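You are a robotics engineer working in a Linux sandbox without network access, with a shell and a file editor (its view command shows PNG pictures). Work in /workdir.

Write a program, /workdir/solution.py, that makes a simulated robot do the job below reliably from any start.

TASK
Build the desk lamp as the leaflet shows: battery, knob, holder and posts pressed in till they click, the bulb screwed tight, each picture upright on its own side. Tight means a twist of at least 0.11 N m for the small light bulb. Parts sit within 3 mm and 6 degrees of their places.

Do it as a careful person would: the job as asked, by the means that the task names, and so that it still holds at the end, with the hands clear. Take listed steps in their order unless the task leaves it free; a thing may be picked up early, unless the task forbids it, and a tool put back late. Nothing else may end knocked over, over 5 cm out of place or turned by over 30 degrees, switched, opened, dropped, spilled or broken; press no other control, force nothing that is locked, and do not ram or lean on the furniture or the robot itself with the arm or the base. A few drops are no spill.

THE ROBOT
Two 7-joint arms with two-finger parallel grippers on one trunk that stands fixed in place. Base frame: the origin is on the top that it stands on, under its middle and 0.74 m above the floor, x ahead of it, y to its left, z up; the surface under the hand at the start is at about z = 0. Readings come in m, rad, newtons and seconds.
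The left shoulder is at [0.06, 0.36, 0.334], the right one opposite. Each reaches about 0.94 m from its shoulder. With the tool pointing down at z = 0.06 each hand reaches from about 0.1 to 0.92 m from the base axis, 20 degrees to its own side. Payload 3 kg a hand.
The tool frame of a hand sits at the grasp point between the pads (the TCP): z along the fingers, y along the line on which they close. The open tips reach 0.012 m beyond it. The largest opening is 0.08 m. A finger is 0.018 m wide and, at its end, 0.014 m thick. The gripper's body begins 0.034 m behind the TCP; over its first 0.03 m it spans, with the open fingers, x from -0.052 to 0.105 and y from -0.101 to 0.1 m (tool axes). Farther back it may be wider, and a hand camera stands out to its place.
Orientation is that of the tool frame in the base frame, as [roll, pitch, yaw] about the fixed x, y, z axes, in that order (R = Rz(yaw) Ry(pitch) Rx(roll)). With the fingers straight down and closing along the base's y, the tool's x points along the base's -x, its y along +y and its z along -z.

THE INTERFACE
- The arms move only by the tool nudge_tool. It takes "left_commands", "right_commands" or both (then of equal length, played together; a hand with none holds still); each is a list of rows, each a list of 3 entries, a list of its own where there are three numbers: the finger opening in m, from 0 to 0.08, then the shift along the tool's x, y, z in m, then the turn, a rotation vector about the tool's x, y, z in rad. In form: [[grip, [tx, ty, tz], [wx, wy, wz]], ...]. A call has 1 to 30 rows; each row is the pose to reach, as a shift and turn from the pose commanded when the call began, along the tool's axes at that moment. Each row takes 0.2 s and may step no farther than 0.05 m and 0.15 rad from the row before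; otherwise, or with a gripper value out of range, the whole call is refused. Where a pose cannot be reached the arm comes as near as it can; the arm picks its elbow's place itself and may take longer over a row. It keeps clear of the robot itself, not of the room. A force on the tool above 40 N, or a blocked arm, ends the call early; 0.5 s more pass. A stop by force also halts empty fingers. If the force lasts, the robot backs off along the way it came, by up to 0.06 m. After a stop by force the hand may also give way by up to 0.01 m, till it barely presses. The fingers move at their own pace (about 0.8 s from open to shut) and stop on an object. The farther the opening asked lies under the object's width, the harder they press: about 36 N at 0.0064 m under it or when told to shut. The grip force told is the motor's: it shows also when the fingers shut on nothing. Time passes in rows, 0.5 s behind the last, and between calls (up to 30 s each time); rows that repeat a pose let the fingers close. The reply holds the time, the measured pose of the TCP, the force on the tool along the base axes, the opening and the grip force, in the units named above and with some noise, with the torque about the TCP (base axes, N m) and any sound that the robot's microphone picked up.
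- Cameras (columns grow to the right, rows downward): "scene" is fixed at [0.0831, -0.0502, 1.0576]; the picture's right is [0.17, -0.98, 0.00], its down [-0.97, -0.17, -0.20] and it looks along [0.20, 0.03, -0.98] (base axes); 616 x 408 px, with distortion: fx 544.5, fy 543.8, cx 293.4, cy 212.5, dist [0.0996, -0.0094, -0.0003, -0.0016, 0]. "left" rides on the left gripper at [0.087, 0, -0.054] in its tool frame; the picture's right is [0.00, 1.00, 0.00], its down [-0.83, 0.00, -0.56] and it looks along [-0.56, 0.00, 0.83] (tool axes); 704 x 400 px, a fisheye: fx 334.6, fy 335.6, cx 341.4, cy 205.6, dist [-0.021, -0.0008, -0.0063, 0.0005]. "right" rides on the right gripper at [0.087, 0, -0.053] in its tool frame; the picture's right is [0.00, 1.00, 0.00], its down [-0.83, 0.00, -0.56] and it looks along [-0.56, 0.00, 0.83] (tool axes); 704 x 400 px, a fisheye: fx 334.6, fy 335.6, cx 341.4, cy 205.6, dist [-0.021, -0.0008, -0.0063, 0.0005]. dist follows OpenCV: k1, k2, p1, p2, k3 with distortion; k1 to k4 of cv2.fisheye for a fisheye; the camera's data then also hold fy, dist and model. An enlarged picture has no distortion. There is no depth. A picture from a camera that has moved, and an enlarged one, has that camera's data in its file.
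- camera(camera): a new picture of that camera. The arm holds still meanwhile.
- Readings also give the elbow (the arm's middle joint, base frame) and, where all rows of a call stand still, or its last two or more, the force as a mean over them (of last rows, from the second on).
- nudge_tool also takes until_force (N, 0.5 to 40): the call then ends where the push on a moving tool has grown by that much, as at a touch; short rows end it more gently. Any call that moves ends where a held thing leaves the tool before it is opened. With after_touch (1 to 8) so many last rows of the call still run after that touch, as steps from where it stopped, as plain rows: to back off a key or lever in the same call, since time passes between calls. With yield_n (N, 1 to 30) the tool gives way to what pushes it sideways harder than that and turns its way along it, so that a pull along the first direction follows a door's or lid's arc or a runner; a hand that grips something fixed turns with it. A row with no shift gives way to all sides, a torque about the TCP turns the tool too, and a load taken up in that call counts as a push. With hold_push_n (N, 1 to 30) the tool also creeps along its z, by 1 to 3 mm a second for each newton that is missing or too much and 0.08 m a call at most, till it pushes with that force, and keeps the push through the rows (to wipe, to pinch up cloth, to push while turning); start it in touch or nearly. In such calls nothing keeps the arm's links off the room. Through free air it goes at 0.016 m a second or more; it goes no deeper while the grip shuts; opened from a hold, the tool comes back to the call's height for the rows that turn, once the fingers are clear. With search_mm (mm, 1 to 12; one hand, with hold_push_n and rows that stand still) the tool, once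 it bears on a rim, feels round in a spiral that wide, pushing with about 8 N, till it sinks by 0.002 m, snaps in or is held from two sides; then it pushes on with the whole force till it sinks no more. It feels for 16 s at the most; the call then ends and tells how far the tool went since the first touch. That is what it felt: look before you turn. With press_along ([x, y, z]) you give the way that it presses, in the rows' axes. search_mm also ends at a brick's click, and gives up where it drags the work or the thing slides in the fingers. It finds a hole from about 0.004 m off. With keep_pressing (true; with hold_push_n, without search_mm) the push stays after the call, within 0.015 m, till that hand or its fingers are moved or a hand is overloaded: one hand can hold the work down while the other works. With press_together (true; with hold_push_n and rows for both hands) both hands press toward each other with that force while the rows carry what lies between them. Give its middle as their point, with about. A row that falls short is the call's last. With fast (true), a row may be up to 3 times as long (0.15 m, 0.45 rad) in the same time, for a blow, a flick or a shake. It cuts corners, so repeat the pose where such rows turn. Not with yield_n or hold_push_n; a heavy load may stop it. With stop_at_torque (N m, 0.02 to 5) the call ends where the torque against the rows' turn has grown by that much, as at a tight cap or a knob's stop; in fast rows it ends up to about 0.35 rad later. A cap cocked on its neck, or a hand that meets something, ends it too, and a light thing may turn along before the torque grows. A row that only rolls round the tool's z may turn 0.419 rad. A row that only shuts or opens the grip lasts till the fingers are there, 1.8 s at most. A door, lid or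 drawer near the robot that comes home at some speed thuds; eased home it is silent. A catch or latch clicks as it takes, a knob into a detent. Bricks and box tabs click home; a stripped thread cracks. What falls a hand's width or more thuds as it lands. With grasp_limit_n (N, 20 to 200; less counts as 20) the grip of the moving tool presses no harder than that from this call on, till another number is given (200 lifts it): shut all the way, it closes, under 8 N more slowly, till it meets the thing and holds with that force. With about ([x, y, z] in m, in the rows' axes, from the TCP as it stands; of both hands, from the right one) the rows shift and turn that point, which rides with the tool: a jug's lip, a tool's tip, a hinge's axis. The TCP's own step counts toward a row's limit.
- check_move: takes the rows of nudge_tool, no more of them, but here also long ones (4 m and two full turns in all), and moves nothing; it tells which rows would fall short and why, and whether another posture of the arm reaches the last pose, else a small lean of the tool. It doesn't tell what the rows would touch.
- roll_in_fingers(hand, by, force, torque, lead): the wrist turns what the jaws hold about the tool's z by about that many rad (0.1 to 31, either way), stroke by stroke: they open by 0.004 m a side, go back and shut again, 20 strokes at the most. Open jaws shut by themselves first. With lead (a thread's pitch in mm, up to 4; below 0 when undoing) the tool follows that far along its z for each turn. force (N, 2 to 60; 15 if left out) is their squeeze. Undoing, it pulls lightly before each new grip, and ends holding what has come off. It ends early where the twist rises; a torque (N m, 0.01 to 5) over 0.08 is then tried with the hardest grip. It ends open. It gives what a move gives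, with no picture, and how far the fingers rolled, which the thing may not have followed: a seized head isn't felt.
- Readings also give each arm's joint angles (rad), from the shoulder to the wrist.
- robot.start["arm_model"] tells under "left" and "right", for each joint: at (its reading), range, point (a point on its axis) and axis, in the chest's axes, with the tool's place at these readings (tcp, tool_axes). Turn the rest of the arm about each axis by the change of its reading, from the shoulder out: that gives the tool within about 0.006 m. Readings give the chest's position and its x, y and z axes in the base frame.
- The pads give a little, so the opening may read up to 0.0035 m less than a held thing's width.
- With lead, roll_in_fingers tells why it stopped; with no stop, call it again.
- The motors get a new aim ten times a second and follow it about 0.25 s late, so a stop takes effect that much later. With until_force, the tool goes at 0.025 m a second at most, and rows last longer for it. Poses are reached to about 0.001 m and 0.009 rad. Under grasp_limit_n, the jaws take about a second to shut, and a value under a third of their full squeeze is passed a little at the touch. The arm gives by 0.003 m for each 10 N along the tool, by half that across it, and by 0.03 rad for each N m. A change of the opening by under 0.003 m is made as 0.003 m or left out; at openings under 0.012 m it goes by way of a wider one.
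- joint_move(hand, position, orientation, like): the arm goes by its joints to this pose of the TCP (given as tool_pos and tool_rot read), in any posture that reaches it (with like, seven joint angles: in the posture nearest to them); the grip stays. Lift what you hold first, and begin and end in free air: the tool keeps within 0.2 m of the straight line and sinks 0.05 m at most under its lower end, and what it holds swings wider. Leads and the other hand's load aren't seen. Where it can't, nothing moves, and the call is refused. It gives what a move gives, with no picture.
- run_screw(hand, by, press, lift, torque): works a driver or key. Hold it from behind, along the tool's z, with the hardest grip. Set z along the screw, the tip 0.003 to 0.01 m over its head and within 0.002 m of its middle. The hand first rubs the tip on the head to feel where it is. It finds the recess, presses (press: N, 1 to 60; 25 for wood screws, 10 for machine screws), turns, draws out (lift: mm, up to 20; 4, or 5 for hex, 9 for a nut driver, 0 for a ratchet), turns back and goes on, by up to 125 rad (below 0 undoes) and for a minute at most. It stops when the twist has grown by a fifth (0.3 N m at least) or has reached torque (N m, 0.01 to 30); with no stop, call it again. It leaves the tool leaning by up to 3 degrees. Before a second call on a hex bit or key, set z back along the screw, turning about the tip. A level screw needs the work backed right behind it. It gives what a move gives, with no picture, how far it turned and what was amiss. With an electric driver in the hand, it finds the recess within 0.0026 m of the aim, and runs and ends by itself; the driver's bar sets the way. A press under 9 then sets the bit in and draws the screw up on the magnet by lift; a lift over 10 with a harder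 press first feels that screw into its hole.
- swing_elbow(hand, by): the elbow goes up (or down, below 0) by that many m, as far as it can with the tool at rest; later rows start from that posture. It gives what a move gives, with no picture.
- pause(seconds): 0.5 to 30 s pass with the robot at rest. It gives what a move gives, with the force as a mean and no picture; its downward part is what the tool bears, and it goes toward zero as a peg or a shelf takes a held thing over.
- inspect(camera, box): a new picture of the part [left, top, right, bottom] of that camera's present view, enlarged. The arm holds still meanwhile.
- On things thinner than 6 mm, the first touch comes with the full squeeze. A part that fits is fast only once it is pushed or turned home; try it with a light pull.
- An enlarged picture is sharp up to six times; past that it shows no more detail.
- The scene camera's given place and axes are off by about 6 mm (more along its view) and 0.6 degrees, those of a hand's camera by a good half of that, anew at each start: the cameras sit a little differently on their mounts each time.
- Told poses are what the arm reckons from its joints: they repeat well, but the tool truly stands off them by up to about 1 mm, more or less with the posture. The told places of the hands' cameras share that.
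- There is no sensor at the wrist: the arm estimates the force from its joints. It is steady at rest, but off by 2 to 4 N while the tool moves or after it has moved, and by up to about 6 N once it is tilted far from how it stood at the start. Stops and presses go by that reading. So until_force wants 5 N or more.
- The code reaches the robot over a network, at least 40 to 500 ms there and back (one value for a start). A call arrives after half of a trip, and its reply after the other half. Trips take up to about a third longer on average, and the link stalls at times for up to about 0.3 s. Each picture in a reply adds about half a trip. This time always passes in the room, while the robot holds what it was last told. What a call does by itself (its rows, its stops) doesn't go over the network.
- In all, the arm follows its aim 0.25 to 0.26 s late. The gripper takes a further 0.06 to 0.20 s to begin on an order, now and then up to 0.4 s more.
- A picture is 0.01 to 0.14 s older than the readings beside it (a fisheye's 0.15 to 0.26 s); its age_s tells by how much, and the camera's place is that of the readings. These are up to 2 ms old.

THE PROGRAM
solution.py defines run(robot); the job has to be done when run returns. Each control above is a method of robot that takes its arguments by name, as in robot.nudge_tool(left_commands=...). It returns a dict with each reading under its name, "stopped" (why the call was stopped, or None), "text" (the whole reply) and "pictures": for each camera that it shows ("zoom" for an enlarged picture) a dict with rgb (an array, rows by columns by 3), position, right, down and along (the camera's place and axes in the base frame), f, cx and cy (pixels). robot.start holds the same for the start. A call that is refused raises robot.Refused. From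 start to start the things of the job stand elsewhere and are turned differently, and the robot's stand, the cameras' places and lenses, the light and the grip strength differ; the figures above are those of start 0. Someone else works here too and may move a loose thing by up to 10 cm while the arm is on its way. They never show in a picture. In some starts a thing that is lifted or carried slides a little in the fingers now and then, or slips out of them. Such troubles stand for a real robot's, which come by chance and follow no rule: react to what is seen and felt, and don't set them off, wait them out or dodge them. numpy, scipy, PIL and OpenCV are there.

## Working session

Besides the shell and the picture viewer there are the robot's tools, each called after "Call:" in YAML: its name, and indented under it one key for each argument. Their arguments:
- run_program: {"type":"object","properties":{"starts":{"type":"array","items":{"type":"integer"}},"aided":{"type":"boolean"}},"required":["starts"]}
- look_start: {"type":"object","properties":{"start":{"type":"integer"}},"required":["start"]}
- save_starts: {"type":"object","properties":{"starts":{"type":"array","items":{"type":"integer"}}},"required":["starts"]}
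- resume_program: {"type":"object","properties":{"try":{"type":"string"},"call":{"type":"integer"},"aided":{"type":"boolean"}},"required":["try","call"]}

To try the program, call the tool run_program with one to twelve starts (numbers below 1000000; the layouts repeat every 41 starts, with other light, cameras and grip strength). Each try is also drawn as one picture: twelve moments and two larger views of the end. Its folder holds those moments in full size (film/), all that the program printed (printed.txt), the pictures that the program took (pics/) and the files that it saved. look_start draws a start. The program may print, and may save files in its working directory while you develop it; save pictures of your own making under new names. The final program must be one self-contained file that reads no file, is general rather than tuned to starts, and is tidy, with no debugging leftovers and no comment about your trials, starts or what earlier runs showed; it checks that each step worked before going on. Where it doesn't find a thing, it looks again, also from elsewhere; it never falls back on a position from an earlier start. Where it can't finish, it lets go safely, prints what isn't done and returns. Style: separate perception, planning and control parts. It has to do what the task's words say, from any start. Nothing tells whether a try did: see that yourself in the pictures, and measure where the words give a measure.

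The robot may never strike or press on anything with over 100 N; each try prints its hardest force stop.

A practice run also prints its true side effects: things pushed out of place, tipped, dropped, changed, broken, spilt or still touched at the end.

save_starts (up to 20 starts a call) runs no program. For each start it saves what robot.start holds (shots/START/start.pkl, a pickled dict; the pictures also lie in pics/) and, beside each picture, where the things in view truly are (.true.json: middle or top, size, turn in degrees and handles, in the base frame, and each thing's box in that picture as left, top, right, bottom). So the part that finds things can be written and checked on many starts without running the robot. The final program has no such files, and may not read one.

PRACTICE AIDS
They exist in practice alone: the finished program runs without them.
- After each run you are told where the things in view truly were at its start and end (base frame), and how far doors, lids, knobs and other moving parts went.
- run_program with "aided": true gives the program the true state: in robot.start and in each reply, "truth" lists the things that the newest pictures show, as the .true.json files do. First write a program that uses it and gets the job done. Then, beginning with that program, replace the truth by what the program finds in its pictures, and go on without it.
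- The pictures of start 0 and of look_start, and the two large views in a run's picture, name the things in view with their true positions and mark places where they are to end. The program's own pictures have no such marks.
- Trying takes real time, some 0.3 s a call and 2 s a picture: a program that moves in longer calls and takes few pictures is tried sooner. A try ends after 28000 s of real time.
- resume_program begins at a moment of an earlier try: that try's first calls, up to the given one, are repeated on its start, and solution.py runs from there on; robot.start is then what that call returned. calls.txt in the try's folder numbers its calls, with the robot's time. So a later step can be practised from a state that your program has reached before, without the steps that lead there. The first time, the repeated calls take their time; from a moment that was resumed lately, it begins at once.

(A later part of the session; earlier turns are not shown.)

```bash
cd /workdir/dev && cat p0_geo.py p1_shapes.py p2_kit.py
```

```text
import itertools
import math
from contextlib import suppress
from dataclasses import dataclass, field, replace
from functools import cached_property

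import cv2
import numpy as np
from numpy.linalg import inv
from scipy.optimize import least_squares, linear_sum_assignment, linprog
from scipy.spatial import ConvexHull
from scipy.spatial.transform import Rotation

MM = 1e-3
HANDS = ("left", "right")
OTHER = {"left": "right", "right": "left"}


# ======================================================================================
# Geometry: poses are 4 x 4 matrices, lengths are metres, angles are radians
# ======================================================================================

def shift(x=0.0, y=0.0, z=0.0):
    pose = np.eye(4)
    pose[:3, 3] = x, y, z
    return pose


def turn(x=0.0, y=0.0, z=0.0):
    """The pose of a rotation vector."""
    pose = np.eye(4)
    pose[:3, :3] = cv2.Rodrigues(np.array([x, y, z], float))[0]
    return pose


def flat_pose(x, y, yaw, z=0.0):
    return shift(x, y, z) @ turn(z=yaw)


def step_pose(step):
    """The pose of a six-vector: a shift, then a rotation vector."""
    return shift(*step[:3]) @ turn(*step[3:])


def step_of(pose):
    return np.r_[pose[:3, 3], Rotation.from_matrix(pose[:3, :3]).as_rotvec()]


def apply(pose, points):
    return np.asarray(points, float) @ pose[:3, :3].T + pose[:3, 3]


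def unit(v):
    return v / np.maximum(np.linalg.norm(v, axis=-1, keepdims=True), 1e-12)


def gap(a, b):
    """Distance and angle between two poses."""
    step = step_of(inv(a) @ b)
    return float(np.linalg.norm(step[:3])), float(np.linalg.norm(step[3:]))


def yaw_of(pose):
    return math.atan2(pose[1, 0], pose[0, 0])


def lean_of(pose):
    """Angle between a pose's z axis and the vertical."""
    return math.acos(np.clip(pose[2, 2], -1, 1))


FINGERS_DOWN = turn(y=math.pi)


# ======================================================================================
# Shapes: what things look like and how much room they take (drawn in mm)
# ======================================================================================

WOOD, DARK, WHITE, RED, BLUE, YELLOW, GREEN, TABLE, ANY = range(9)


def box(x, y, z):
    """Corners of a box; each argument is a range, or a width about zero."""
    spans = [(-a / 2, a / 2) if np.isscalar(a) else a for a in (x, y, z)]
    return np.array([(a, b, c) for a in spans[0] for b in spans[1] for c in spans[2]], float)


def rounded(corners, radius):
    """Points of a box whose edges are rounded off."""
    ways = unit(np.array([way for way in itertools.product((-1.0, 0.0, 1.0), repeat=3) if any(way)]))
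    return ((corners - radius * np.sign(corners - corners.mean(0)))[:, None] + radius * ways).reshape(-1, 3)


def ring(radius, z, x=0.0, y=0.0, sides=36):
    angle = np.arange(sides) * 2 * math.pi / sides
    return np.c_[x + radius * np.cos(angle), y + radius * np.sin(angle), np.full(sides, z)]


def square(width, z, x=0.0, y=0.0):
    return np.array([(-1, -1, 0), (1, -1, 0), (1, 1, 0), (-1, 1, 0)]) * width / 2 + (x, y, z)


def lathe(*profile, x=0.0, y=0.0):
    """Points of a round body from (radius, height) pairs."""
    return np.vstack([ring(radius, z, x, y) for radius, z in profile])


class Solid:
    """A convex piece of one colour. One that isn't `traced` only hides what lies behind it."""

    def __init__(self, points, colour=ANY, traced=True):
        self.points, self.colour, self.traced = np.asarray(points, float) * MM, colour, traced
        hull = ConvexHull(self.points)
        self.planes = np.unique(hull.equations.round(7), axis=0)
        normals = hull.equations[:, :3]
        self.edges = [(*self.points[np.delete(hull.simplices[i], k)], normals[i], normals[j])
                      for i, near in enumerate(hull.neighbors) for k, j in enumerate(near)
                      if traced and j > i and normals[i] @ normals[j] < 1 - 1e-6]


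class Mark:
    """A hole or a print on a face of a solid, given by its rim."""

    def __init__(self, rim, colour=DARK, traced=True):
        self.points, self.colour, self.traced = np.asarray(rim, float) * MM, colour, traced
        self.normal = unit(np.cross(self.points, np.roll(self.points, -1, 0)).sum(0))
        self.edges = [(a, b, self.normal, -self.normal)
                      for a, b in zip(self.points, np.roll(self.points, -1, 0)) if traced]


class Shape:
    """Solids and marks, with their edges tabled.

    `bulk` lists the boxes that others must keep out of; `kind` is the shape that this one is built on."""

    def __init__(self, *pieces, bulk=None, kind=None):
        self.pieces, self.kind = pieces, kind or self
        self.solids = [p for p in pieces if isinstance(p, Solid)]
        self.points = np.vstack([p.points for p in self.solids])
        self.main_colour, self.colours = pieces[0].colour, {p.colour for p in pieces} - {ANY}
        self.low, self.high = self.points.min(0), self.points.max(0)
        self.middle = (self.low + self.high) / 2
        self.radius = float(np.linalg.norm(self.points - self.middle, axis=1).max())
        self.corners = box(*zip(self.low, self.high))
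        self.bulk = [np.array(b) * MM for b in bulk] if bulk else [self.corners]
        self.planes = np.vstack([p.planes for p in self.solids])
        self.first_plane = np.cumsum([0] + [len(p.planes) for p in self.solids[:-1]])
        self.edges = np.array([e for p in pieces for e in p.edges]).reshape(-1, 4, 3)
        self.inside = np.array([p.points.mean(0) for p in pieces for _ in p.edges]).reshape(-1, 3)
        self.colour = np.array([p.colour for p in pieces for _ in p.edges], int)
        self.sharp = np.einsum("ij,ij->i", self.edges[:, 2], self.edges[:, 3]) < 0.5

    def entries(self, eye, points):
        """At what share of the way from the eye to each point (shape's frame) each solid is met; infinite if it isn't."""
        start = self.planes[:, :3] @ eye + self.planes[:, 3] + 0.08 * MM
        rate = (points - eye) @ self.planes[:, :3].T
        crossing = -start / np.where(np.abs(rate) < 1e-12, 1e-12, rate)
        enter = np.maximum.reduceat(np.where(rate < 0, crossing, 0), self.first_plane, axis=1)
        leave = np.minimum.reduceat(np.where(rate < 0, 1, crossing), self.first_plane, axis=1)
        return np.where(enter < np.minimum(leave, 1), enter, np.inf)

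    def hides(self, eye, points):
        return np.isfinite(self.entries(eye, points)).any(1)

    @cached_property
    def probes(self):
        """Points spread through the solids and over the marks; for each, the way it faces and the colours it may show."""
        rng, rows = np.random.default_rng(0), []
        pieces = [piece for piece in self.pieces if piece.colour != ANY]
        sizes = np.array([np.linalg.norm(np.ptp(piece.points, axis=0)) for piece in pieces]) ** 1.5
        for piece, size in zip(pieces, sizes):
            count, centre = 8 + int(120 * size / sizes.sum()), piece.points.mean(0)
            first, second = piece.points[rng.integers(len(piece.points), size=(2, count))]
            if isinstance(piece, Mark):
                points, facing, colours = centre + rng.uniform(0.2, 0.75, (count, 1)) * (first - centre), piece.normal, [piece.colour]
            else:
                points, facing, colours = first + rng.uniform(size=(count, 1)) * (second - first), np.zeros(3), list(self.colours)
            rows += [(point - 0.7 * MM * unit(point - centre), facing, np.isin(range(ANY), colours)) for point in points]
        return [np.array(column) for column in zip(*rows)]


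@dataclass
class Thing:
    shape: Shape
    pose: np.ndarray

    @property
    def middle(self):
        return apply(self.pose, self.shape.middle)

    @property
    def corners(self):
        return apply(self.pose, self.shape.corners)

    def entries(self, eye, points):
        """As `Shape.entries`, in the room's frame."""
        ahead, back = self.middle - eye, inv(self.pose)
        near = ahead @ ahead - np.maximum(unit(points - eye) @ ahead, 0) ** 2 < self.shape.radius ** 2
        shares = np.full((len(points), len(self.shape.solids)), np.inf)
        if near.any():
            shares[near] = self.shape.entries(apply(back, eye), apply(back, points[near]))
        return shares

    def hides(self, eye, points):
        return np.isfinite(self.entries(eye, points)).any(1)


def grown(thing, margin):
    """The corners of a thing's box, moved out by a margin."""
    shape = thing.shape
    return apply(thing.pose, shape.corners + margin * np.sign(shape.corners - shape.middle))


def joined(first, *others):
    """The things as one rigid thing, in the first one's frame."""
    pieces = [type(piece)(apply(inv(first.pose) @ thing.pose, piece.points) / MM, piece.colour, piece.traced)
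              for thing in others for piece in thing.shape.pieces]
    return Thing(Shape(*first.shape.pieces, *pieces, kind=first.shape), first.pose) if others else first


# ======================================================================================
# The kit. The base's frame has x toward the knob's side and y toward the back.
# ======================================================================================

DECK = 20.0
LAMP_AXIS_Y = 30.0
POST_HOLES = [(x, LAMP_AXIS_Y + y) for y in (40, -40) for x in (-40, 40)]
CLIP_X, SHAFT_X, CONTROLS_Y = -25.0, 36.0, -58.0
STAND_PLACES = [(x, 35.0, 18.0) for x in (-78, -26, 26, 78)]
RACK_PLACES = [(x, 0.0, 4.0) for x in (-123, -41, 41, 123)]
QUADRANTS = [(s, t) for s in (-1, 1) for t in (-1, 1)]


def clip_walls():
    ends = [box((s * 25, s * 27.5), 32.8, (DECK, 29)) for s in (-1, 1)]
    sides = [box((s * 12, s * 25), (t * 13.9, t * 16.4), (DECK, 29)) for s, t in QUADRANTS]
    return [wall + (CLIP_X, CONTROLS_Y, 0) for wall in ends + sides]


def post_pieces(at=(0, 0, 0)):
    prongs = [np.vstack([box((2 * s, 8 * s), (2 * t, 8 * t), (0, 106)), box((3 * s, 8 * s), (3 * t, 8 * t), (106, 110))])
              for s, t in QUADRANTS]
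    return [*[Solid(prong + at, DARK) for prong in prongs], Solid(box(8, 8, (0, 110)) + at, DARK, traced=False),
            Solid(lathe((3, 110), (3, 117.8), (1.8, 119)) + at, DARK)]


def peg(width):
    return np.vstack([square(width, 0), square(width, -9.6), square(width - 2.8, -11)])


def panel_shape(colour, *half):
    """A panel whose picture is given by the right half of its outline, from the bottom up."""
    rim = np.array([(x, -1.5, z) for x, z in half] + [(-x, -1.5, z) for x, z in half[-2:0:-1]])
    return Shape(Solid(np.vstack([box(71, 3, (3, 109)), box(67, 3, (0, 3))]), WOOD),
                 Mark(rim, colour, traced=False), Mark(rim * (-1, -1, 1), colour, traced=False))


BASE = Shape(
    Solid(box(120, 180, (2.3, DECK)), WOOD),
    *[Mark(square(10.8, DECK, x, y)) for x, y in POST_HOLES], Mark(square(14.8, DECK, 0, LAMP_AXIS_Y)),
    *[Solid(wall, DARK) for wall in clip_walls()],
    Solid(lathe((8, DECK), (8, 24), x=SHAFT_X, y=CONTROLS_Y)),
    Solid(lathe((3, 24), (3, 34), (2, 35), x=SHAFT_X, y=CONTROLS_Y)),
    bulk=[box(120, 180, (0, DECK)), *clip_walls(), box(7, 7, (DECK, 35)) + (SHAFT_X, CONTROLS_Y, 0)])
BATTERY = Shape(
    Solid(rounded(box((-24.25, 20.75), 26.5, (0, 17)), 1.5), BLUE),
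    Mark(square(1, 0) * (11.5, 24.5, 0) + (14, 0, 17), WHITE),
    Solid(box((20.75, 24.25), 20, (5, 12)), traced=False))
KNOB = Shape(Solid(lathe((11.8, 0), (11.8, 15), (10.5, 16.5)), RED), Mark(ring(3.3, 0)[::-1], DARK))
HOLDER = Shape(Solid(lathe((14, 0), (14, 26)), WHITE), Solid(peg(14), WHITE), Mark(ring(7.3, 26), ANY))
BULB = Shape(
    Solid(lathe(*[(17.5 * math.cos(a), 43.5 + 17.5 * math.sin(a)) for a in np.linspace(-0.35, 1.5, 13)], (9.4, 24)), WHITE),
    Solid(lathe((8.4, 17.4), (12.4, 34)), WHITE), Solid(lathe((3.7, 0), (6.7, 3), (6.7, 18))),
    bulk=[box(35, 35, (28, 61)), box(22, 22, (17, 28)), box(14, 14, (0, 17))])
POST = Shape(*post_pieces(), Solid(peg(10), DARK))
PANELS = {
    "tree": panel_shape(GREEN, (0, 17), (5, 17), (5, 27), (26, 27), (11, 49), (20, 49), (7, 69), (14, 69), (0, 91)),
    "rocket": panel_shape(BLUE, (0, 28), (9, 28), (24, 19), (24, 34), (14, 47), (14, 65), (9, 81), (0, 91)),
    "star": panel_shape(YELLOW, (0, 40), (17, 30), (13, 50), (27, 62), (9, 64), (0, 82)),
    "heart": panel_shape(RED, (0, 26), (10, 40), (20, 51), (26, 62), (24, 74), (16, 80), (7, 79), (0, 68))}
ROOF = Shape(
    Solid(box(108, 108, (0, 6)), WOOD),
    *[Mark(ring(3.8, 6, 40 * s, 40 * t), ANY) for s, t in QUADRANTS],
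    *[Mark(ring(5, 6, 12 * (s + t), 12 * (s - t)), ANY) for s, t in QUADRANTS],
    Solid(lathe((9, 6), (9, 23), (8, 24)), DARK), bulk=[box(108, 108, (0, 6)), box(18, 18, (6, 24))])

STAND = Shape(Solid(box(200, 110, (0, 18)), WOOD), *[Mark(square(16, 18, x, -30)) for x in (-52, 52)])
FULL_STAND = Shape(*STAND.pieces, *[Solid(box(16, 16, (0, 110)) + at, DARK) for at in STAND_PLACES], kind=STAND)
RACK = Shape(Solid(box(332, 60, (0, 20)), WOOD))
FULL_RACK = Shape(*RACK.pieces, *[Solid(box(71, 3, (16, 109)) + at, traced=False) for at in RACK_PLACES], kind=RACK)
SHADE = Shape(Solid(box(83, 83, (DECK, 130)) + (0, LAMP_AXIS_Y, 0), traced=False))
LEAFLET = Shape(Solid(box(420, (0, 300), (-3, 0)), WHITE), bulk=[box(420, (-6, 300), (-170, 0))])
LEAFLET_FOOT = Shape(Solid(box(420, (0, 70), (-3, 0)), WHITE))
FINGER = Shape(Solid(box(19, (0, 15), (-8.5, 12))),
               Solid([(x, y, z) for x in (-10, 10) for y, z in ((9, -8), (15, 12), (19, -8), (30, -34), (19, -34))]))
PALM = Shape(Solid(box(48, 208, (-150, -34))), Solid(box((-52, 115), 48, (-95, -40))))


def stances(shape, turns, *tilts, period=2 * math.pi):
    """The ways in which a shape may rest on the table: each tilt, turned in steps about the vertical."""
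    rests = [shift(z=-apply(tilt, shape.points)[:, 2].min()) @ tilt for tilt in tilts or [np.eye(4)]]
    return [turn(z=period * k / turns) @ rest for rest in rests for k in range(turns)]


ON_SIDE, ON_HEAD = turn(y=math.pi / 2), turn(x=math.pi)
STANCES = {
    BASE: stances(BASE, 60), STAND: stances(STAND, 60), RACK: stances(RACK, 45, period=math.pi),
    LEAFLET_FOOT: [turn(z=a - math.pi / 2) @ shift(z=0.006) @ turn(x=math.pi / 3) for a in np.linspace(-0.4, 0.4, 21)],
    BATTERY: stances(BATTERY, 24), KNOB: stances(KNOB, 1), HOLDER: stances(HOLDER, 24, ON_SIDE),
    BULB: stances(BULB, 24, turn(y=1.31)), ROOF: stances(ROOF, 15, period=math.pi / 2)}
# How each part may lie after a fall.
TUMBLES = {
    BATTERY: stances(BATTERY, 24, *[turn(x=k * math.pi / 2) for k in range(4)], turn(y=-math.pi / 2)),
    KNOB: STANCES[KNOB] + stances(KNOB, 1, ON_HEAD) + stances(KNOB, 16, ON_SIDE),
    HOLDER: STANCES[HOLDER] + stances(HOLDER, 3, ON_HEAD, period=math.pi / 2),
    BULB: STANCES[BULB], ROOF: STANCES[ROOF], POST: stances(POST, 48, ON_SIDE),
    **{shape: stances(shape, 48, turn(x=math.pi / 2), ON_SIDE) for shape in PANELS.values()}}
```

```bash
cd /workdir/dev && cat p3_vision.py
```

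```text
# ======================================================================================
# Perception: pictures, their colours, and fitting shapes to them
# ======================================================================================

# Mean and spread of log(red / green), log(blue / green) and log brightness, each less the table's.
TINTS = [(TABLE, (0.0, -0.01, -0.05), (0.035, 0.06, 0.4)), (TABLE, (0.05, -0.08, -0.4), (0.04, 0.06, 0.3)),
         (WHITE, (0.14, 0.07, 0.25), (0.045, 0.08, 0.4)), (WOOD, (0.33, -0.25, -0.05), (0.07, 0.09, 0.4)),
         (DARK, (0.14, 0.08, -1.0), (0.08, 0.15, 0.25)), (DARK, (0.3, -0.15, -1.6), (0.2, 0.3, 0.4)),
         (RED, (1.1, 0.0, -0.6), (0.3, 0.12, 0.5)), (BLUE, (-0.3, 0.6, -0.5), (0.2, 0.17, 0.5)),
         (GREEN, (-0.6, -0.68, -0.3), (0.2, 0.15, 0.5)), (YELLOW, (0.35, -1.3, -0.4), (0.12, 0.4, 0.6))]


def contrast(change):
    """The size of a change in red, green and blue; a change of hue counts for more than one of brightness."""
    return np.sqrt(change.mean(-1) ** 2 + 4 * change.var(-1))


class View:
    """An enlarged (distortion-free) picture with the pose of its camera: x right, y down, z ahead.

    `balance` is the table's tint in this camera; `hands` are the robot's own parts that may be in the way."""

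    def __init__(self, picture, pose, balance=None, hands=()):
        self.rgb, self.pose, self.hands = picture["rgb"], pose, list(hands)
        self.f, self.centre = picture["f"], np.array([picture["cx"], picture["cy"]])
        self.size = np.array(self.rgb.shape[1::-1])
        self._blurred = {}
        self.balance = self._table_tint() if balance is None else balance

    def blurred(self, sigma):
        if sigma not in self._blurred:
            self._blurred[sigma] = cv2.GaussianBlur(self.rgb.astype(np.float32), (0, 0), sigma)
        return self._blurred[sigma]

    def _tints(self):
        red, green, blue = np.log(self.blurred(1.5) + 4).transpose(2, 0, 1)
        return np.stack([red - green, blue - green, (red + green + blue) / 3])

    def _table_tint(self):
        tints = self._tints()[:, ::4, ::4].reshape(3, -1)
        return np.median(tints[:, tints[0] < np.percentile(tints[0], 55)], axis=1)

    @cached_property
    def colours(self):
        tints = self._tints()
        cost = [sum(((t - float(zero + m)) / s) ** 2 + 2 * math.log(s) for t, zero, m, s in zip(tints, self.balance, mean, spread))
                for _, mean, spread in TINTS]
        return np.array([colour for colour, _, _ in TINTS], np.uint8)[np.argmin(cost, axis=0)]

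    def edge_maps(self, width):
        """For normals at 0, 45, 90 and 135 degrees: how clear an edge lies within about `width` px of each pixel."""
        image, maps = np.log(self.blurred(1.5) + 12), []
        down, across = np.gradient(image, axis=(0, 1))
        for angle in np.arange(4) * math.pi / 4:
            slope = contrast(math.cos(angle) * across + math.sin(angle) * down)
            near = cv2.dilate(slope ** 2 / (slope ** 2 + 0.02 ** 2), np.ones((int(width) | 1,) * 2, np.uint8))
            maps.append(cv2.GaussianBlur(near, (0, 0), width / 2))
        return np.array(maps)

    def colours_at(self, pixels):
        x, y = np.moveaxis(np.clip(pixels.round().astype(int), 0, self.size - 1), -1, 0)
        return self.colours[y, x]

    def pixels(self, points):
        """Where points given in the camera's frame appear."""
        return self.f * points[..., :2] / np.maximum(points[..., 2:], 1e-3) + self.centre

    def shows(self, pixels, border=3):
        return ((pixels > border) & (pixels < self.size - 1 - border)).all(-1)

    def hidden(self, points, things):
        """Which of the points (room frame) lie behind one of the things or the hands."""
        return np.any([thing.hides(self.pose[:3, 3], points) for thing in [*things, *self.hands]], axis=0)

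    def flattened(self, centre, count, pitch, things=()):
        """The colours on a level grid of 2 * count + 1 points a side, rows along y.

        It holds ANY where tall things are in the way, and where low ones account for the colour."""
        steps = np.arange(-count, count + 1) * pitch
        points = centre + np.stack([*np.meshgrid(steps, steps), np.zeros((len(steps),) * 2)], -1).reshape(-1, 3)
        pixels = self.pixels(apply(inv(self.pose), points))
        colours, seen = self.colours_at(pixels), self.shows(pixels)
        for thing in [*things, *self.hands]:
            doubted = seen & ((colours == thing.shape.main_colour) | (thing.corners[:, 2].max() > 0.05))
            seen[doubted] = ~thing.hides(self.pose[:3, 3], points[doubted])
        return np.where(seen, colours, ANY).reshape(len(steps), -1)


class Evidence:
    """What a view shows beyond the known things, on a coarse grid of its pixels."""

    STEP = 4

    def __init__(self, view, known):
        self.view, self.known, self.colours = view, known, view.colours[::self.STEP, ::self.STEP].ravel()
        brightness, red = view.blurred(1.5)[::self.STEP, ::self.STEP].sum(-1).ravel(), self.colours == RED
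        self.colours = np.where(red & (brightness < 0.45 * np.percentile(np.r_[brightness[red], 0], 60)), DARK, self.colours)
        pixels = np.stack(np.meshgrid(*[np.arange(0, size, self.STEP) for size in view.size]), -1)
        self.columns, rays = pixels.shape[1], (pixels.reshape(-1, 2) - view.centre) / view.f
        far = apply(view.pose, np.c_[rays, np.ones(len(rays))])
        self.depth, self.expected = np.ones(len(rays)), np.full(len(rays), TABLE)
        for thing in [*known, *view.hands]:
            entries = thing.entries(view.pose[:3, 3], far)
            nearer = np.flatnonzero(entries.min(1) < self.depth)
            self.depth[nearer] = entries[nearer].min(1)
            self.expected[nearer] = np.array([solid.colour for solid in thing.shape.solids])[entries[nearer].argmin(1)]

    def votes(self, points, allowed):
        """For points in the room, each with the colours it may show: 1 where it shows one, -1 where not, 0 where it is hidden.

        A colour that a known thing accounts for counts for less."""
        seen = apply(inv(self.view.pose), points)
        pixels = self.view.pixels(seen)
        x, y = np.moveaxis((np.clip(pixels, 0, self.view.size - self.STEP) / self.STEP).round().astype(int), -1, 0)
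        at = y * self.columns + x
        colours = self.colours[at]
        votes = np.where(allowed[np.arange(len(allowed)), colours], np.where(colours == self.expected[at], 0.4, 1), -1)
        return votes * (self.view.shows(pixels) & (seen[..., 2] < self.depth[at] + 0.005))

    def support(self, shape, poses):
        """How well the colours bear a shape out at each of the poses, from -1 to 1, and how much its marks add to that."""
        points, facing, allowed = shape.probes
        votes = self.votes(points @ poses[:, :3, :3].transpose(0, 2, 1) + poses[:, None, :3, 3], allowed)
        eyes = unit(np.einsum("ni,nij->nj", self.view.pose[:3, 3] - poses[:, :3, 3], poses[:, :3, :3]))
        on_mark = facing.any(1)
        marks = (votes * (eyes @ facing.T > 0.2)).sum(1) / max(on_mark.sum() / max(len(np.unique(facing, axis=0)) - 1, 1), 1)
        body = votes[:, ~on_mark]
        return body.sum(1) / (0.7 * (body != 0).sum(1) + 0.3 * body.shape[1]), marks


@dataclass
class Outline:
    """Samples of a shape's visible edges: in the shape's frame, in the picture, and what lies inside them."""
    points: np.ndarray
    pixels: np.ndarray
    normals: np.ndarray
    edge: np.ndarray
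    colour: np.ndarray
    rim: np.ndarray

    @property
    def weights(self):
        """What each sample counts for in a match: more on the rim, and more if its direction is rare."""
        weight = np.where(self.rim, 1, 0.3)
        weight = weight / ((self.normals @ self.normals.T) ** 8 @ weight + 10)
        return weight / (weight.sum() + 0.1)


def outline(view, shape, pose, blockers=(), count=400):
    """The outline of a shape whose pose is given in the camera's frame."""
    eye = inv(pose)[:3, 3]
    a, b = shape.edges[:, 0], shape.edges[:, 1]
    front = np.einsum("ij,ikj->ik", eye - a, shape.edges[:, 2:]) > 0
    rim = front[:, 0] != front[:, 1]
    edges = np.flatnonzero(rim | (front[:, 0] & shape.sharp))
    ends = view.pixels(apply(pose, shape.edges[edges, :2]))
    length = np.minimum(np.linalg.norm(ends[:, 1] - ends[:, 0], axis=1), 3000)
    total = np.cumsum(length)
    at = np.arange(1, total[-1], min(max(total[-1] / count, 2.5), 12))
    which = np.searchsorted(total, at)
    edge = edges[which]
    points = b[edge] + ((total[which] - at) / length[which])[:, None] * (a[edge] - b[edge])
    seen = apply(pose, points)
    pixels = view.pixels(seen)
    keep = view.shows(pixels) & (seen[:, 2] > 0.02)
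    keep[keep] = ~shape.hides(eye, points[keep]) & ~view.hidden(apply(view.pose, seen[keep]), blockers)
    edge, points, pixels = edge[keep], points[keep], pixels[keep]
    along = unit(view.pixels(apply(pose, points + 1e-4 * unit(b[edge] - a[edge]))) - pixels)
    normals = along[:, ::-1] * (1, -1)
    inward = view.pixels(apply(pose, points + 1e-4 * unit(shape.inside[edge] - points))) - pixels
    normals *= np.where((inward * normals).sum(1) > 0, -1, 1)[:, None]
    return Outline(points, pixels, normals, edge, shape.colour[edge], rim[edge])


def find_edges(view, line, reach):
    """For each sample of an outline: how far outward the picture's edge lies (px), and how clear it is."""
    step = max(1.0, reach / 8)
    steps = np.arange(-math.ceil(reach / step) - 3, math.ceil(reach / step) + 4) * step
    image = view.blurred(0.7 if step < 2 else 1.5 if step < 4 else 3.0)
    places = line.pixels[:, None] + steps[:, None] * line.normals[:, None]
    sideways = 2 * step * line.normals[:, None, ::-1] * (1, -1)
    profile = sum(cv2.remap(image, (places + k * sideways).astype(np.float32), None, cv2.INTER_LINEAR,
                            borderMode=cv2.BORDER_REPLICATE) for k in (-1, 0, 1)) / 3
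    slope = contrast((profile[:, 2:] - profile[:, :-2]) / (profile.mean((1, 2), keepdims=True) + 12))
    before, here, after = slope[:, 1:-3], slope[:, 2:-2], slope[:, 3:-1]
    own = (view.colours_at(places) == line.colour[:, None]) | (line.colour == ANY)[:, None]
    suits = np.where(own[:, :-6], 1, 0.4) * np.where(own[:, 6:] & line.rim[:, None], 0.6, 1)
    clear = suits * here ** 2 / (here ** 2 + 0.05 ** 2) * ((here >= before) & (here > after))
    merit = clear * np.sqrt(here) * np.exp(-0.7 * (steps[3:-3] / reach) ** 2)
    best, rows = merit.argmax(1), np.arange(len(merit))
    before, here, after = before[rows, best], here[rows, best], after[rows, best]
    fine = np.clip(0.5 * (after - before) / np.maximum(2 * here - before - after, 1e-6), -0.5, 0.5)
    return steps[3:-3][best] + fine * step, clear[rows, best]


@dataclass
class Sighting:
    """A shape in a view. `place` gives its pose in the camera's frame for the unknowns of a fit."""
    view: View
    shape: Shape
    place: object
    blockers: list = field(default_factory=list)

    def edges(self, x, reach):
        """The outline, the picture's edges within `reach` (m) of it, and that reach in px."""
        pose = self.place(x)
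        line = outline(self.view, self.shape, pose, self.blockers)
        if len(line.points) < 8:
            return None
        window = float(np.clip(reach * self.view.f / apply(pose, line.points)[:, 2].mean(), 2.0, 60.0))
        return (line, *find_edges(self.view, line, window), window)

    def match(self, x):
        """How well the picture bears the shape out, from 0 to 1."""
        found = self.edges(x, 1.0 * MM)
        if found is None:
            return 0.0
        line, offset, clear, window = found
        return float(line.weights @ (clear / (1 + (offset / (0.5 * window)) ** 4)))


def match_of(view, shape, pose, blockers=()):
    return Sighting(view, shape, lambda _: inv(view.pose) @ pose, blockers).match(None)


def likeliest(view, thing, poses, count):
    """Of many poses near a thing's own, the few distinct ones that lay its outline best on the picture's edges."""
    line = outline(view, thing.shape, inv(view.pose) @ thing.pose, count=250)
    seen = inv(view.pose) @ poses
    pixels = view.pixels(line.points @ seen[:, :3, :3].transpose(0, 2, 1) + seen[:, None, :3, 3])
    x, y = np.moveaxis(np.clip(pixels.round().astype(int), 0, view.size - 1), -1, 0)
    facing = np.round(np.arctan2(*line.normals.T[::-1]) * 4 / math.pi).astype(int) % 4
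    scores, best = view.edge_maps(5)[facing, y, x] @ line.weights, []
    for _ in range(count):
        best.append(int(np.argmax(scores)))
        scores[np.abs(pixels - pixels[best[-1]]).max((1, 2), initial=0) < 15] = -1
    return poses[best]


def adjust(sightings, spread, reaches):
    """Finds the unknowns (zero, give or take `spread`) that lay the sighted shapes on the pictures' edges.

    `reaches` are the distances (m) within which edges are looked for, round by round."""
    spread = np.asarray(spread, float)
    x = np.zeros(len(spread))
    for reach in reaches:
        found = [(s, *edges) for s in sightings if (edges := s.edges(x, reach))]
        for _ in range(3):
            gram, pull = np.diag(spread ** -2), -x / spread ** 2
            for s, line, offset, clear, window in found:
                def miss(at):
                    moved = s.view.pixels(apply(s.place(at), line.points)) - line.pixels
                    return offset - (moved * line.normals).sum(1)
                now = miss(x)
                jac = np.stack([(now - miss(x + d)) * 1e5 for d in 1e-5 * np.eye(len(x))], 1)
                weight = clear * np.where(line.rim, 1, 0.4) / (1 + (now / (0.35 * window)) ** 2) ** 2 / window ** 2
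                gram += jac.T @ (jac * weight[:, None])
                pull += jac.T @ (now * weight)
            x = x + np.linalg.solve(gram, pull)
    return x


def narrowing(reach):
    """Reaches for `adjust`, from the given one down to a fine one."""
    return np.geomspace(reach, 0.45 * MM, 3 + int(math.log(max(reach / MM, 1)) / 0.5))


def refine(views, thing, frame, spread, reach, blockers=()):
    """Fits a thing that may be off by `spread`: along and about the frame's axes, then about its own z.

    Returns its pose and how well it matches."""
    local = inv(frame) @ thing.pose

    def pose(x):
        return frame @ step_pose(x[:6]) @ local @ turn(z=x[6])

    sightings = [Sighting(view, thing.shape, lambda x, back=inv(view.pose): back @ pose(x), blockers) for view in views]
    x = adjust(sightings, np.maximum(spread, 1e-6), narrowing(reach))
    return pose(x), max(s.match(x) for s in sightings)


def silhouette(view, thing, centre, count, pitch):
    """The thing's colours as they would show on the grid of `View.flattened`; TABLE beside it."""
    eye, out = view.pose[:3, 3], np.full((2 * count + 1,) * 2, TABLE, np.uint8)
    for piece in thing.shape.pieces:
        rays = apply(thing.pose, piece.points) - eye
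        if isinstance(piece, Mark) and rays[0] @ thing.pose[:3, :3] @ piece.normal > 0:
            continue
        level = eye[:2] + rays[:, :2] * (centre[2] - eye[2]) / np.minimum(rays[:, 2:], -0.02)
        corners = (16 * ((level - centre[:2]) / pitch + count)).round().astype(np.int32)
        cv2.fillPoly(out, [corners if isinstance(piece, Mark) else cv2.convexHull(corners)], piece.colour, cv2.LINE_8, 4)
    return out


def search(view, shape, stances, around, radius, blockers=()):
    """Slides the shape, in each stance (a pose at the origin), over the picture near a place.

    Returns (score, pose) for each stance, best first; a score of 1 means that all colours agree."""
    pitch = max(shape.radius / 40, radius / 70, 0.6 * MM)
    count, slide = int(1.45 * shape.radius / pitch) + 4, int(radius / pitch)
    maps, found = {}, []
    for stance in stances:
        middle = apply(stance, shape.middle)
        centre = np.array([*around[:2], round(min(middle[2], 0.02), 2)])
        if centre[2] not in maps:
            flat = view.flattened(centre, count + slide, pitch, blockers)
            maps[centre[2]] = {c: np.where(flat == ANY, 0.4, flat == c).astype(np.float32) for c in shape.colours}
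        pose = shift(*(centre - middle)[:2]) @ stance
        drawn = silhouette(view, Thing(shape, pose), centre, count, pitch)
        body = (drawn != TABLE).astype(np.uint8)
        halo = cv2.dilate(body, np.ones((9, 9), np.uint8)) - body
        areas = {c: max(int((drawn == c).sum()), 1) for c in maps[centre[2]]}
        score = 0
        for colour, area in areas.items():
            weights = (drawn == colour) * area ** -0.3 / sum(a ** 0.7 for a in areas.values())
            weights = weights - (colour == shape.main_colour) * 0.8 * halo / max(halo.sum(), 1)
            score = score + cv2.matchTemplate(maps[centre[2]][colour], weights.astype(np.float32), cv2.TM_CCORR)
        _, best, _, at = cv2.minMaxLoc(score)
        found.append((best, shift(*(np.array(at) - slide) * pitch) @ pose))
    return sorted(found, key=lambda f: -f[0])
```

```bash
cd /workdir/dev && cat p4_find.py
```

```text
# ======================================================================================
# Perception: finding things
# ======================================================================================

# By how much a thing may be off what is believed: along x, y, z, about x, y, z, and about its own axis.
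RESTING = (0.01, 0.01, 0.7 * MM, 0.008, 0.008, 0.2, 0.0)
NEARLY = (0.004, 0.004, 0.8 * MM, 0.008, 0.008, 0.05, 0.0)
TUMBLED = (0.01, 0.01, 0.004, 0.08, 0.08, 0.2, 0.0)
SEATED = (0.001, 0.001, 0.003, 0.03, 0.03, 0.03, 0.0)
LODGED = (0.003, 0.003, 0.003, 0.06, 0.06, 0.06, 0.0)
IN_HAND = (0.002, 0.4 * MM, 0.002, 0.012, 0.05, 0.02, 0.0)
IN_OTHER_HAND = (0.002, 0.001, 0.002, 0.015, 0.05, 0.02, 0.0)
TABLE_MIDDLE, TABLE_STEPS, TABLE_PITCH = np.array([0.3, 0.0, 0.012]), 140, 0.005


@dataclass
class Find:
    score: float
    thing: Thing


def respin(view, thing, frame, spread, blockers=()):
    """Fits the turn of a round thing, which may have rolled, about its own axis; returns its pose and how well it matches."""
    angles = np.radians(np.arange(-40, 50, 8))
    merit = [match_of(view, thing.shape, thing.pose @ turn(z=angle), blockers) - 0.05 * abs(angle) for angle in angles]
    pose = thing.pose @ turn(z=angles[np.argmax(merit)])
    return refine([view], Thing(thing.shape, pose), frame, (*spread[:6], 0.1), 1.5 * MM, blockers)


def settle(view, thing, spread, reach, blockers=()):
    """Fits a resting thing to a view."""
    frame = shift(*thing.middle)
    pose, match = refine([view], thing, frame, spread, reach, blockers)
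    return respin(view, Thing(HOLDER, pose), frame, spread, blockers) if thing.shape is HOLDER else (pose, match)


def spot(view, shape, around, radius, blockers=()):
    """The likeliest pose of a shape that rests within `radius` of a place."""
    best = Find(0.0, None)
    for score, pose in search(view, shape, STANCES[shape.kind], around, radius, blockers)[:3]:
        if score > max(0.3, best.score):
            pose, match = settle(view, Thing(shape, pose), RESTING, 0.002 + 0.05 * shape.radius, blockers)
            best = max(best, Find(score * (0.5 + 0.5 * match), Thing(shape, pose)), key=lambda find: find.score)
    return best


def patches(view, shape, colour, blockers):
    """Places on the table that show about as much of a colour as the shape would."""
    mask = (view.flattened(TABLE_MIDDLE, TABLE_STEPS, TABLE_PITCH, blockers) == colour).astype(np.float32)
    size = int(min(1.2 * shape.radius, 0.09) / TABLE_PITCH) + 1
    share = cv2.blur(mask, (size, size)) - cv2.blur(mask, (3 * size, 3 * size))
    for _ in range(10):
        _, most, _, at = cv2.minMaxLoc(share)
        if most < 0.12:
            return
        cv2.circle(share, at, int(shape.radius / TABLE_PITCH) + 1, 0, -1)
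        place = TABLE_MIDDLE[:2] + (np.array(at) - TABLE_STEPS) * TABLE_PITCH
        if 0 < place[0] < 0.78 and abs(place[1]) < 0.66:
            yield place


def find_things(views, shapes, known):
    """Looks for the named shapes all over the table; `known` things are ruled out. Returns those found."""
    finds = [(name, spot(view, shape, place, 0.01 + min(shape.radius, 0.12), known))
             for name, shape in shapes.items() for view in views for place in patches(view, shape, shape.main_colour, known)]
    found = {}
    for name, find in sorted(finds, key=lambda pair: -pair[1].score):
        if find.score > 0.5 and name not in found and not any(overlap(find.thing, other) for other in found.values()):
            found[name] = find.thing
    return found


def overlap(a, b):
    def covers(thing, point):
        return (np.abs(apply(inv(thing.pose), point) - thing.shape.middle) < thing.shape.high - thing.shape.middle + 0.004).all()
    return covers(a, b.middle) or covers(b, a.middle)


def outside_leaflet(points, known):
    """For each set of points how far, up to a little, it stays clear of the leaflet on its easel."""
    boxes = [(thing.pose, thing.shape.bulk[0]) for thing in known if thing.shape is LEAFLET]
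    return room_to_boxes(np.concatenate([points, 0 * points[..., :1]], -1), boxes)


def telling_colour(shape):
    """As a row of flags: the colour by which a shape is best told from others."""
    return np.arange(ANY)[None] == (shape.pieces[1].colour if shape in PANELS.values() else shape.main_colour)


def glimpses(views, shape, known):
    """Places at any height where several views agree on a shape's colour, which no known thing accounts for."""
    points = np.random.default_rng(0).uniform((0, -0.55, 0), (0.75, 0.9, 0.13), (600000, 1, 3))
    allowed = np.vstack([telling_colour(shape), np.isin(range(ANY), list(shape.colours))])
    telling, own = np.array([Evidence(view, known).votes(points, allowed) for view in views]).transpose(2, 0, 1)
    merit = (telling == 1).sum(0) - 2 * ((telling < 0) & (own < 1)).sum(0)
    agreed = (merit > 0) & (outside_leaflet(points, known) > 0.01)
    points, weights, places = points[agreed, 0][:3000], 4.0 ** merit[agreed][:3000], []
    near = np.linalg.norm(points[:, None] - points, axis=2) < 0.025
    while len(places) < 3 and (near @ weights).max(initial=0) > 40:
        cluster = near[np.argmax(near @ weights)]
        places.append(np.average(points[cluster], 0, weights[cluster]))
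        weights = weights * (np.linalg.norm(points - places[-1], axis=1) > shape.radius + 0.02)
    return [Thing(shape, shift(*place - shape.middle)) for place in places]


def leads(views, shape, known):
    """Rough poses at which a lost part may be lying, the likeliest first."""
    finds = [search(view, shape, TUMBLES[shape], place, 0.01 + shape.radius, known)[0]
             for view in views for colour in shape.colours for place in patches(view, shape, colour, known)]
    things = []
    for score, pose in sorted(finds, key=lambda find: -find[0]):
        if score > 0.3 and not any(overlap(Thing(shape, pose), other) for other in things):
            things.append(Thing(shape, pose))
    return things


def clues(views, shape, known, guesses):
    """Where to look closer for a lost part, the most promising first: where its outline and its colour agree."""
    def near(thing, others):
        return any(np.linalg.norm((thing.middle - other.middle)[:2]) < 0.04 for other in others)

    lying, seen = leads(views, shape, known)[:3], glimpses(views, shape, known)[:2]
    things = [thing for thing in lying if near(thing, seen)] + seen[:1] + lying[:1] + guesses + lying[1:] + seen[1:]
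    return [thing for k, thing in enumerate(things) if not near(thing, things[:k])]


def propped(thing, others, eye):
    """The pose of a thing that seems, from the eye, to lie on the table, if it really lies or leans on the others."""
    shape, middle = thing.shape, thing.middle
    points = apply(thing.pose, shape.low + (shape.high - shape.low) * np.mgrid[0:1:9j, 0:1:9j, 0:1:9j].reshape(3, -1).T)
    ground = np.zeros(len(points))
    for other, corners in [(other, corners) for other in others for corners in other.shape.bulk]:
        if (top := apply(other.pose, corners)[:, 2].max()) < 0.05:
            local = apply(inv(other.pose), points)
            over = ((local > corners.min(0)) & (local < corners.max(0)))[:, :2].all(1)
            ground[over] = np.maximum(ground[over], top)
    levers = np.c_[np.ones(len(points)), points[:, 1] - middle[1], middle[0] - points[:, 0]]
    lift, *tilt = linprog((1, 0, 0), -levers, np.maximum(points[:, 2], 0) - ground, bounds=[(0, 1), *[(-0.5, 0.5)] * 2]).x
    return shift(*middle + (eye - middle) * lift / (eye - middle)[2]) @ turn(*tilt) @ shift(*-middle) @ thing.pose


def support(evidence, shape, poses):
    """How well the colours in several views bear a shape out at each of the poses; it can't reach into table or leaflet."""
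    body, marks = np.mean([each.support(shape, poses) for each in evidence], axis=0)
    points = shape.probes[0][::3] @ poses[:, :3, :3].transpose(0, 2, 1) + poses[:, None, :3, 3]
    room = np.minimum(points[..., 2].min(1), outside_leaflet(points, evidence[0].known) + 0.003)
    return body + 0.5 * marks + np.minimum(room, 0) / 0.02


def climb(evidence, shape, poses, spreads, survivors):
    """Shakes poses of a shape's middle toward more support, dropping the worst; returns them and their support."""
    rng, centred = np.random.default_rng(0), shift(*-shape.middle)
    scores = support(evidence, shape, poses @ centred)
    for spread in spreads:
        tries = poses.copy()
        tries[:, :3, :3] = Rotation.from_rotvec(rng.normal(0, spread, (len(poses), 3))).as_matrix() @ poses[:, :3, :3]
        tries[:, :3, 3] += rng.normal(0, 0.4 * spread * shape.radius, (len(poses), 3))
        new = support(evidence, shape, tries @ centred)
        poses[new > scores], scores = tries[new > scores], np.maximum(new, scores)
        keep = np.sort(np.argsort(-scores)[:max(int(0.8 * len(poses)), survivors)])
        poses, scores = poses[keep], scores[keep]
    return poses, scores


def free_poses(evidence, lead):
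    """A few poses of any tilt and height near a lead that the colours bear out, each also turned over in every way."""
    shape, rng = lead.shape, np.random.default_rng(0)
    places = lead.middle * (1, 1, 0) + rng.uniform((-1, -1, 0), 1, (60000, 3)) * (shape.radius + 0.03) * (1, 1, 1.7)
    votes = sum(each.votes(places[:, None], telling_colour(shape))[:, 0] for each in evidence)
    poses = np.tile(np.eye(4), (2400, 1, 1))
    poses[:, :3, :3], poses[:, :3, 3] = Rotation.random(2400, rng).as_matrix(), places[np.argsort(-votes)[:120]].repeat(20, 0)
    poses, scores = climb(evidence, shape, poses, np.geomspace(0.4, 0.02, 80), 60)
    best, *rest = poses[np.argsort(-scores)]
    other = next((pose for pose in rest if abs(best[:3, 2] @ pose[:3, 2]) < 0.9), rest[0])
    flips = [np.eye(4), *[turn(*math.pi * axis) for axis in np.eye(3)]]
    poses = np.array([pose @ flip for pose in (best, other) for flip in flips])
    if shape in PANELS.values():
        tries, scores = climb(evidence, shape, poses.repeat(20, 0), np.geomspace(0.3, 0.02, 80), 160)
        poses = tries[scores.reshape(8, 20).argmax(1) + 20 * np.arange(8)]
    return poses @ shift(*-shape.middle)


def spun(views, thing, known):
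    """The pose of a long or round thing turned about its own axis to suit the edges; a round one's x is set level."""
    if thing.shape not in (KNOB, HOLDER, BULB, POST):
        return thing.pose
    level = thing.pose @ turn(z=math.atan2(-thing.pose[2, 0], thing.pose[2, 1]))
    poses = [level @ turn(z=angle) for angle in np.arange(0, 1.5, 0.26)] if thing.shape in (POST, HOLDER) else [level]
    return max(poses, key=lambda pose: sum(match_of(view, thing.shape, pose, known) for view in views))


def bedded(thing):
    """A thing as measured, but set right on the table if it all but rests there, and never reaching into it."""
    pose, shape = thing.pose, thing.shape
    up = max((rest[2, :3] for rest in TUMBLES[shape]), key=lambda up: up @ pose[2, :3])
    tilt = np.cross(pose[:3, :3] @ up, (0, 0, 1))
    if np.linalg.norm(tilt) * shape.radius < 2 * MM:
        pose = shift(*thing.middle) @ turn(*tilt) @ shift(*-thing.middle) @ pose
    lowest = apply(pose, shape.points)[:, 2].min()
    return Thing(shape, shift(z=-lowest if lowest < 2 * MM else 0.0) @ pose)


def study(views, lead, known):
    """How a lost part lies, leans or stands near a lead, going by close views of which the first is from above."""
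    shape, evidence, finds = lead.shape, [Evidence(view, known) for view in views], []
    flat = [pose for _, pose in search(views[0], shape, TUMBLES[shape], lead.middle, 0.035, known)[:6]]
    raised = [propped(Thing(shape, pose), known, views[0].pose[:3, 3]) for pose in flat]
    loose = [lead.pose] + [pose for pose, low in zip(raised, flat) if gap(pose, low)[0] > MM]
    loose += [spun(views, Thing(shape, pose), known) for pose in free_poses(evidence, lead)]
    for poses, spread, trust in ((flat, RESTING, 1.0), (loose, TUMBLED, 0.93)):
        for pose in poses:
            for reach in (0.005, 0.002):
                pose, _ = refine(views, Thing(shape, pose), shift(*apply(pose, shape.middle)), spread, reach, known)
            match = np.mean([match_of(view, shape, pose, known) for view in views])
            on_head = shape is POST and pose[2, 2] < -0.6
            score = support(evidence, shape, pose[None])[0] * (0.3 + 0.7 * match) * trust * (0.6 if on_head else 1)
            finds.append(Find(float(score), Thing(shape, pose)))
    best = max(finds, key=lambda find: find.score)
    return Find(best.score, bedded(best.thing))


def find_leaflet(views):
    finds = [spot(view, LEAFLET_FOOT, (0.56, 0.06), 0.2) for view in views]
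    best = max(finds, key=lambda find: find.score)
    if best.score < 0.15:
        return None
    return Thing(LEAFLET, refine(views, Thing(LEAFLET, best.thing.pose), shift(*best.thing.middle), RESTING, 0.008)[0])


def right_edge(views):
    """The y at which the table ends on the right, or None if no view shows it."""
    for view in views:
        flat = view.flattened(TABLE_MIDDLE * (1, 1, 0), TABLE_STEPS, TABLE_PITCH)[:, TABLE_STEPS - 25:TABLE_STEPS + 25]
        first = int(np.argmax((flat == TABLE).mean(1) > 0.5))
        if first > 3 and (flat[first - 3] != ANY).mean() > 0.5:
            return TABLE_MIDDLE[1] + (first - TABLE_STEPS) * TABLE_PITCH
    return None


def panels_in(rack, views):
    """In which slot each panel stands, going by the pictures' colours; None if the views don't tell."""
    poses, names = [rack.pose @ shift(*np.array(place) * MM) for place in RACK_PLACES], list(PANELS)
    face = np.stack(np.meshgrid(np.linspace(-25, 25, 11), 0, np.linspace(28, 85, 11)), -1).reshape(-1, 3) * MM
    votes = np.zeros((len(poses), len(names)))
    for view in views:
        for k, pose in enumerate(poses):
            pixels = view.pixels(apply(inv(view.pose) @ pose, face))
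            facing = abs(unit(apply(inv(pose), view.pose[:3, 3]))[1])
            seen = view.colours_at(pixels)[view.shows(pixels)]
            votes[k] += [facing * (seen == PANELS[name].pieces[1].colour).sum() for name in names]
    slots, which = linear_sum_assignment(votes, maximize=True)
    if (votes[slots, which] < 3).sum() > 1:
        return None
    return {names[k]: Thing(PANELS[names[k]], poses[slot]) for slot, k in zip(slots, which)}


def calibrate(views, base):
    """From views of the base by one hand: the correction to its camera's mount, and the base's pose."""
    fits = [(view, *refine([view], base, base.pose, (0.01, 0.01, 0.01, 0.03, 0.03, 0.03, 0), 0.01)) for view in views]
    seen = [(view.pose, inv(view.pose) @ pose) for view, pose, match in fits if match > 0.5]
    if len(seen) < 3:
        return None
    level = flat_pose(*base.pose[:2, 3], yaw_of(base.pose))
    noise = np.array([0.2, 0.2, 0.3, 1.5, 1.5, 0.7]) * MM
    doubt = np.array([3, 3, 5, 7, 7, 7, 20, 20, 0.4, 1.5, 1.5, 100]) * MM

    def misses(x):
        back, mount = inv(level @ step_pose(x[6:])), step_pose(x[:6])
        return np.concatenate([step_of(back @ camera @ mount @ pose) / noise for camera, pose in seen] + [x / doubt])

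    fit = least_squares(misses, np.zeros(12), x_scale=MM, loss="soft_l1", f_scale=2.0)
    if np.sqrt(np.mean(fit.fun ** 2)) > 2.5:
        return None
    return step_pose(fit.x[:6]), level @ step_pose(fit.x[6:])


def marks_shown(view, thing, blockers=()):
    """From -1 to 1, how well a view bears out the marks on a thing; 0 where they can't be seen."""
    return Evidence(view, blockers).support(thing.shape, thing.pose[None])[1][0]


def in_fingers(view, held, tool, spread=IN_HAND):
    """Fits a held thing, which may have slid or swung between the pads; returns its pose and how well it matches."""
    shape, local = held.shape, inv(tool) @ held.pose
    step = 1.2 * MM / np.linalg.norm(apply(local, shape.points), axis=1).max()
    swings = np.array([turn(y=k * step) for k in range(-int(0.25 / step), int(0.25 / step) + 1)])
    depths = np.arange(-0.006, min(0.012 - apply(local, shape.points)[:, 2].min(), 0.028), MM)
    slides = np.array([shift(x * MM, 0, z) for x in range(-6, 7) for z in depths])
    starts = list(likeliest(view, held, (tool @ slides[:, None] @ swings @ local).reshape(-1, 4, 4), 5))
    if shape is ROOF:
        spread, spins = (*spread[:6], 0.1), np.array([turn(z=angle) for angle in np.arange(-0.5, 0.5, step)])
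        poses = tool @ np.array([shift(z=z) for z in depths[::2]])[:, None, None] @ swings[::2, None] @ local @ spins
        starts += list(likeliest(view, held, poses.reshape(-1, 4, 4), 3))
    best = refine([view], held, tool, spread, 0.002)
    needed = best[1] + 0.03
    for pose in starts:
        for reach in (0.002, 0.001):
            pose, match = refine([view], Thing(shape, pose), tool, spread, reach)
        if match > needed:
            best, needed = (pose, match), match
    if shape is BATTERY:
        turned = Thing(shape, best[0] @ shift(x=-3.5 * MM) @ turn(z=math.pi))
        if marks_shown(view, Thing(shape, best[0])) < 0 and marks_shown(view, turned) > 0.4:
            return refine([view], turned, tool, spread, 0.002)
    return respin(view, Thing(shape, best[0]), tool, spread) if shape is HOLDER else best


def in_seat(view, thing, blockers, spread=SEATED):
    """Fits a thing that should be in its seat, but may stand proud or askew; returns its pose and how well it matches."""
    best = refine([view], thing, thing.pose, spread, 0.003, blockers)
    middle = thing.pose @ shift(*thing.shape.middle)
    starts = [(shift(z=height) @ thing.pose, spread) for height in (0.004, 0.008)]
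    if best[1] < 0.5 and thing.shape.radius < 0.04:
        starts += [(shift(z=0.004) @ middle @ turn(*tilt) @ inv(middle) @ thing.pose, LODGED)
                   for tilt in ((0.3, 0), (-0.3, 0), (0, 0.2), (0, -0.2))]
    for pose, doubt in starts:
        other = refine([view], Thing(thing.shape, pose), thing.pose, doubt, 0.003, blockers)
        best = other if other[1] > best[1] + 0.1 else best
    return best
```

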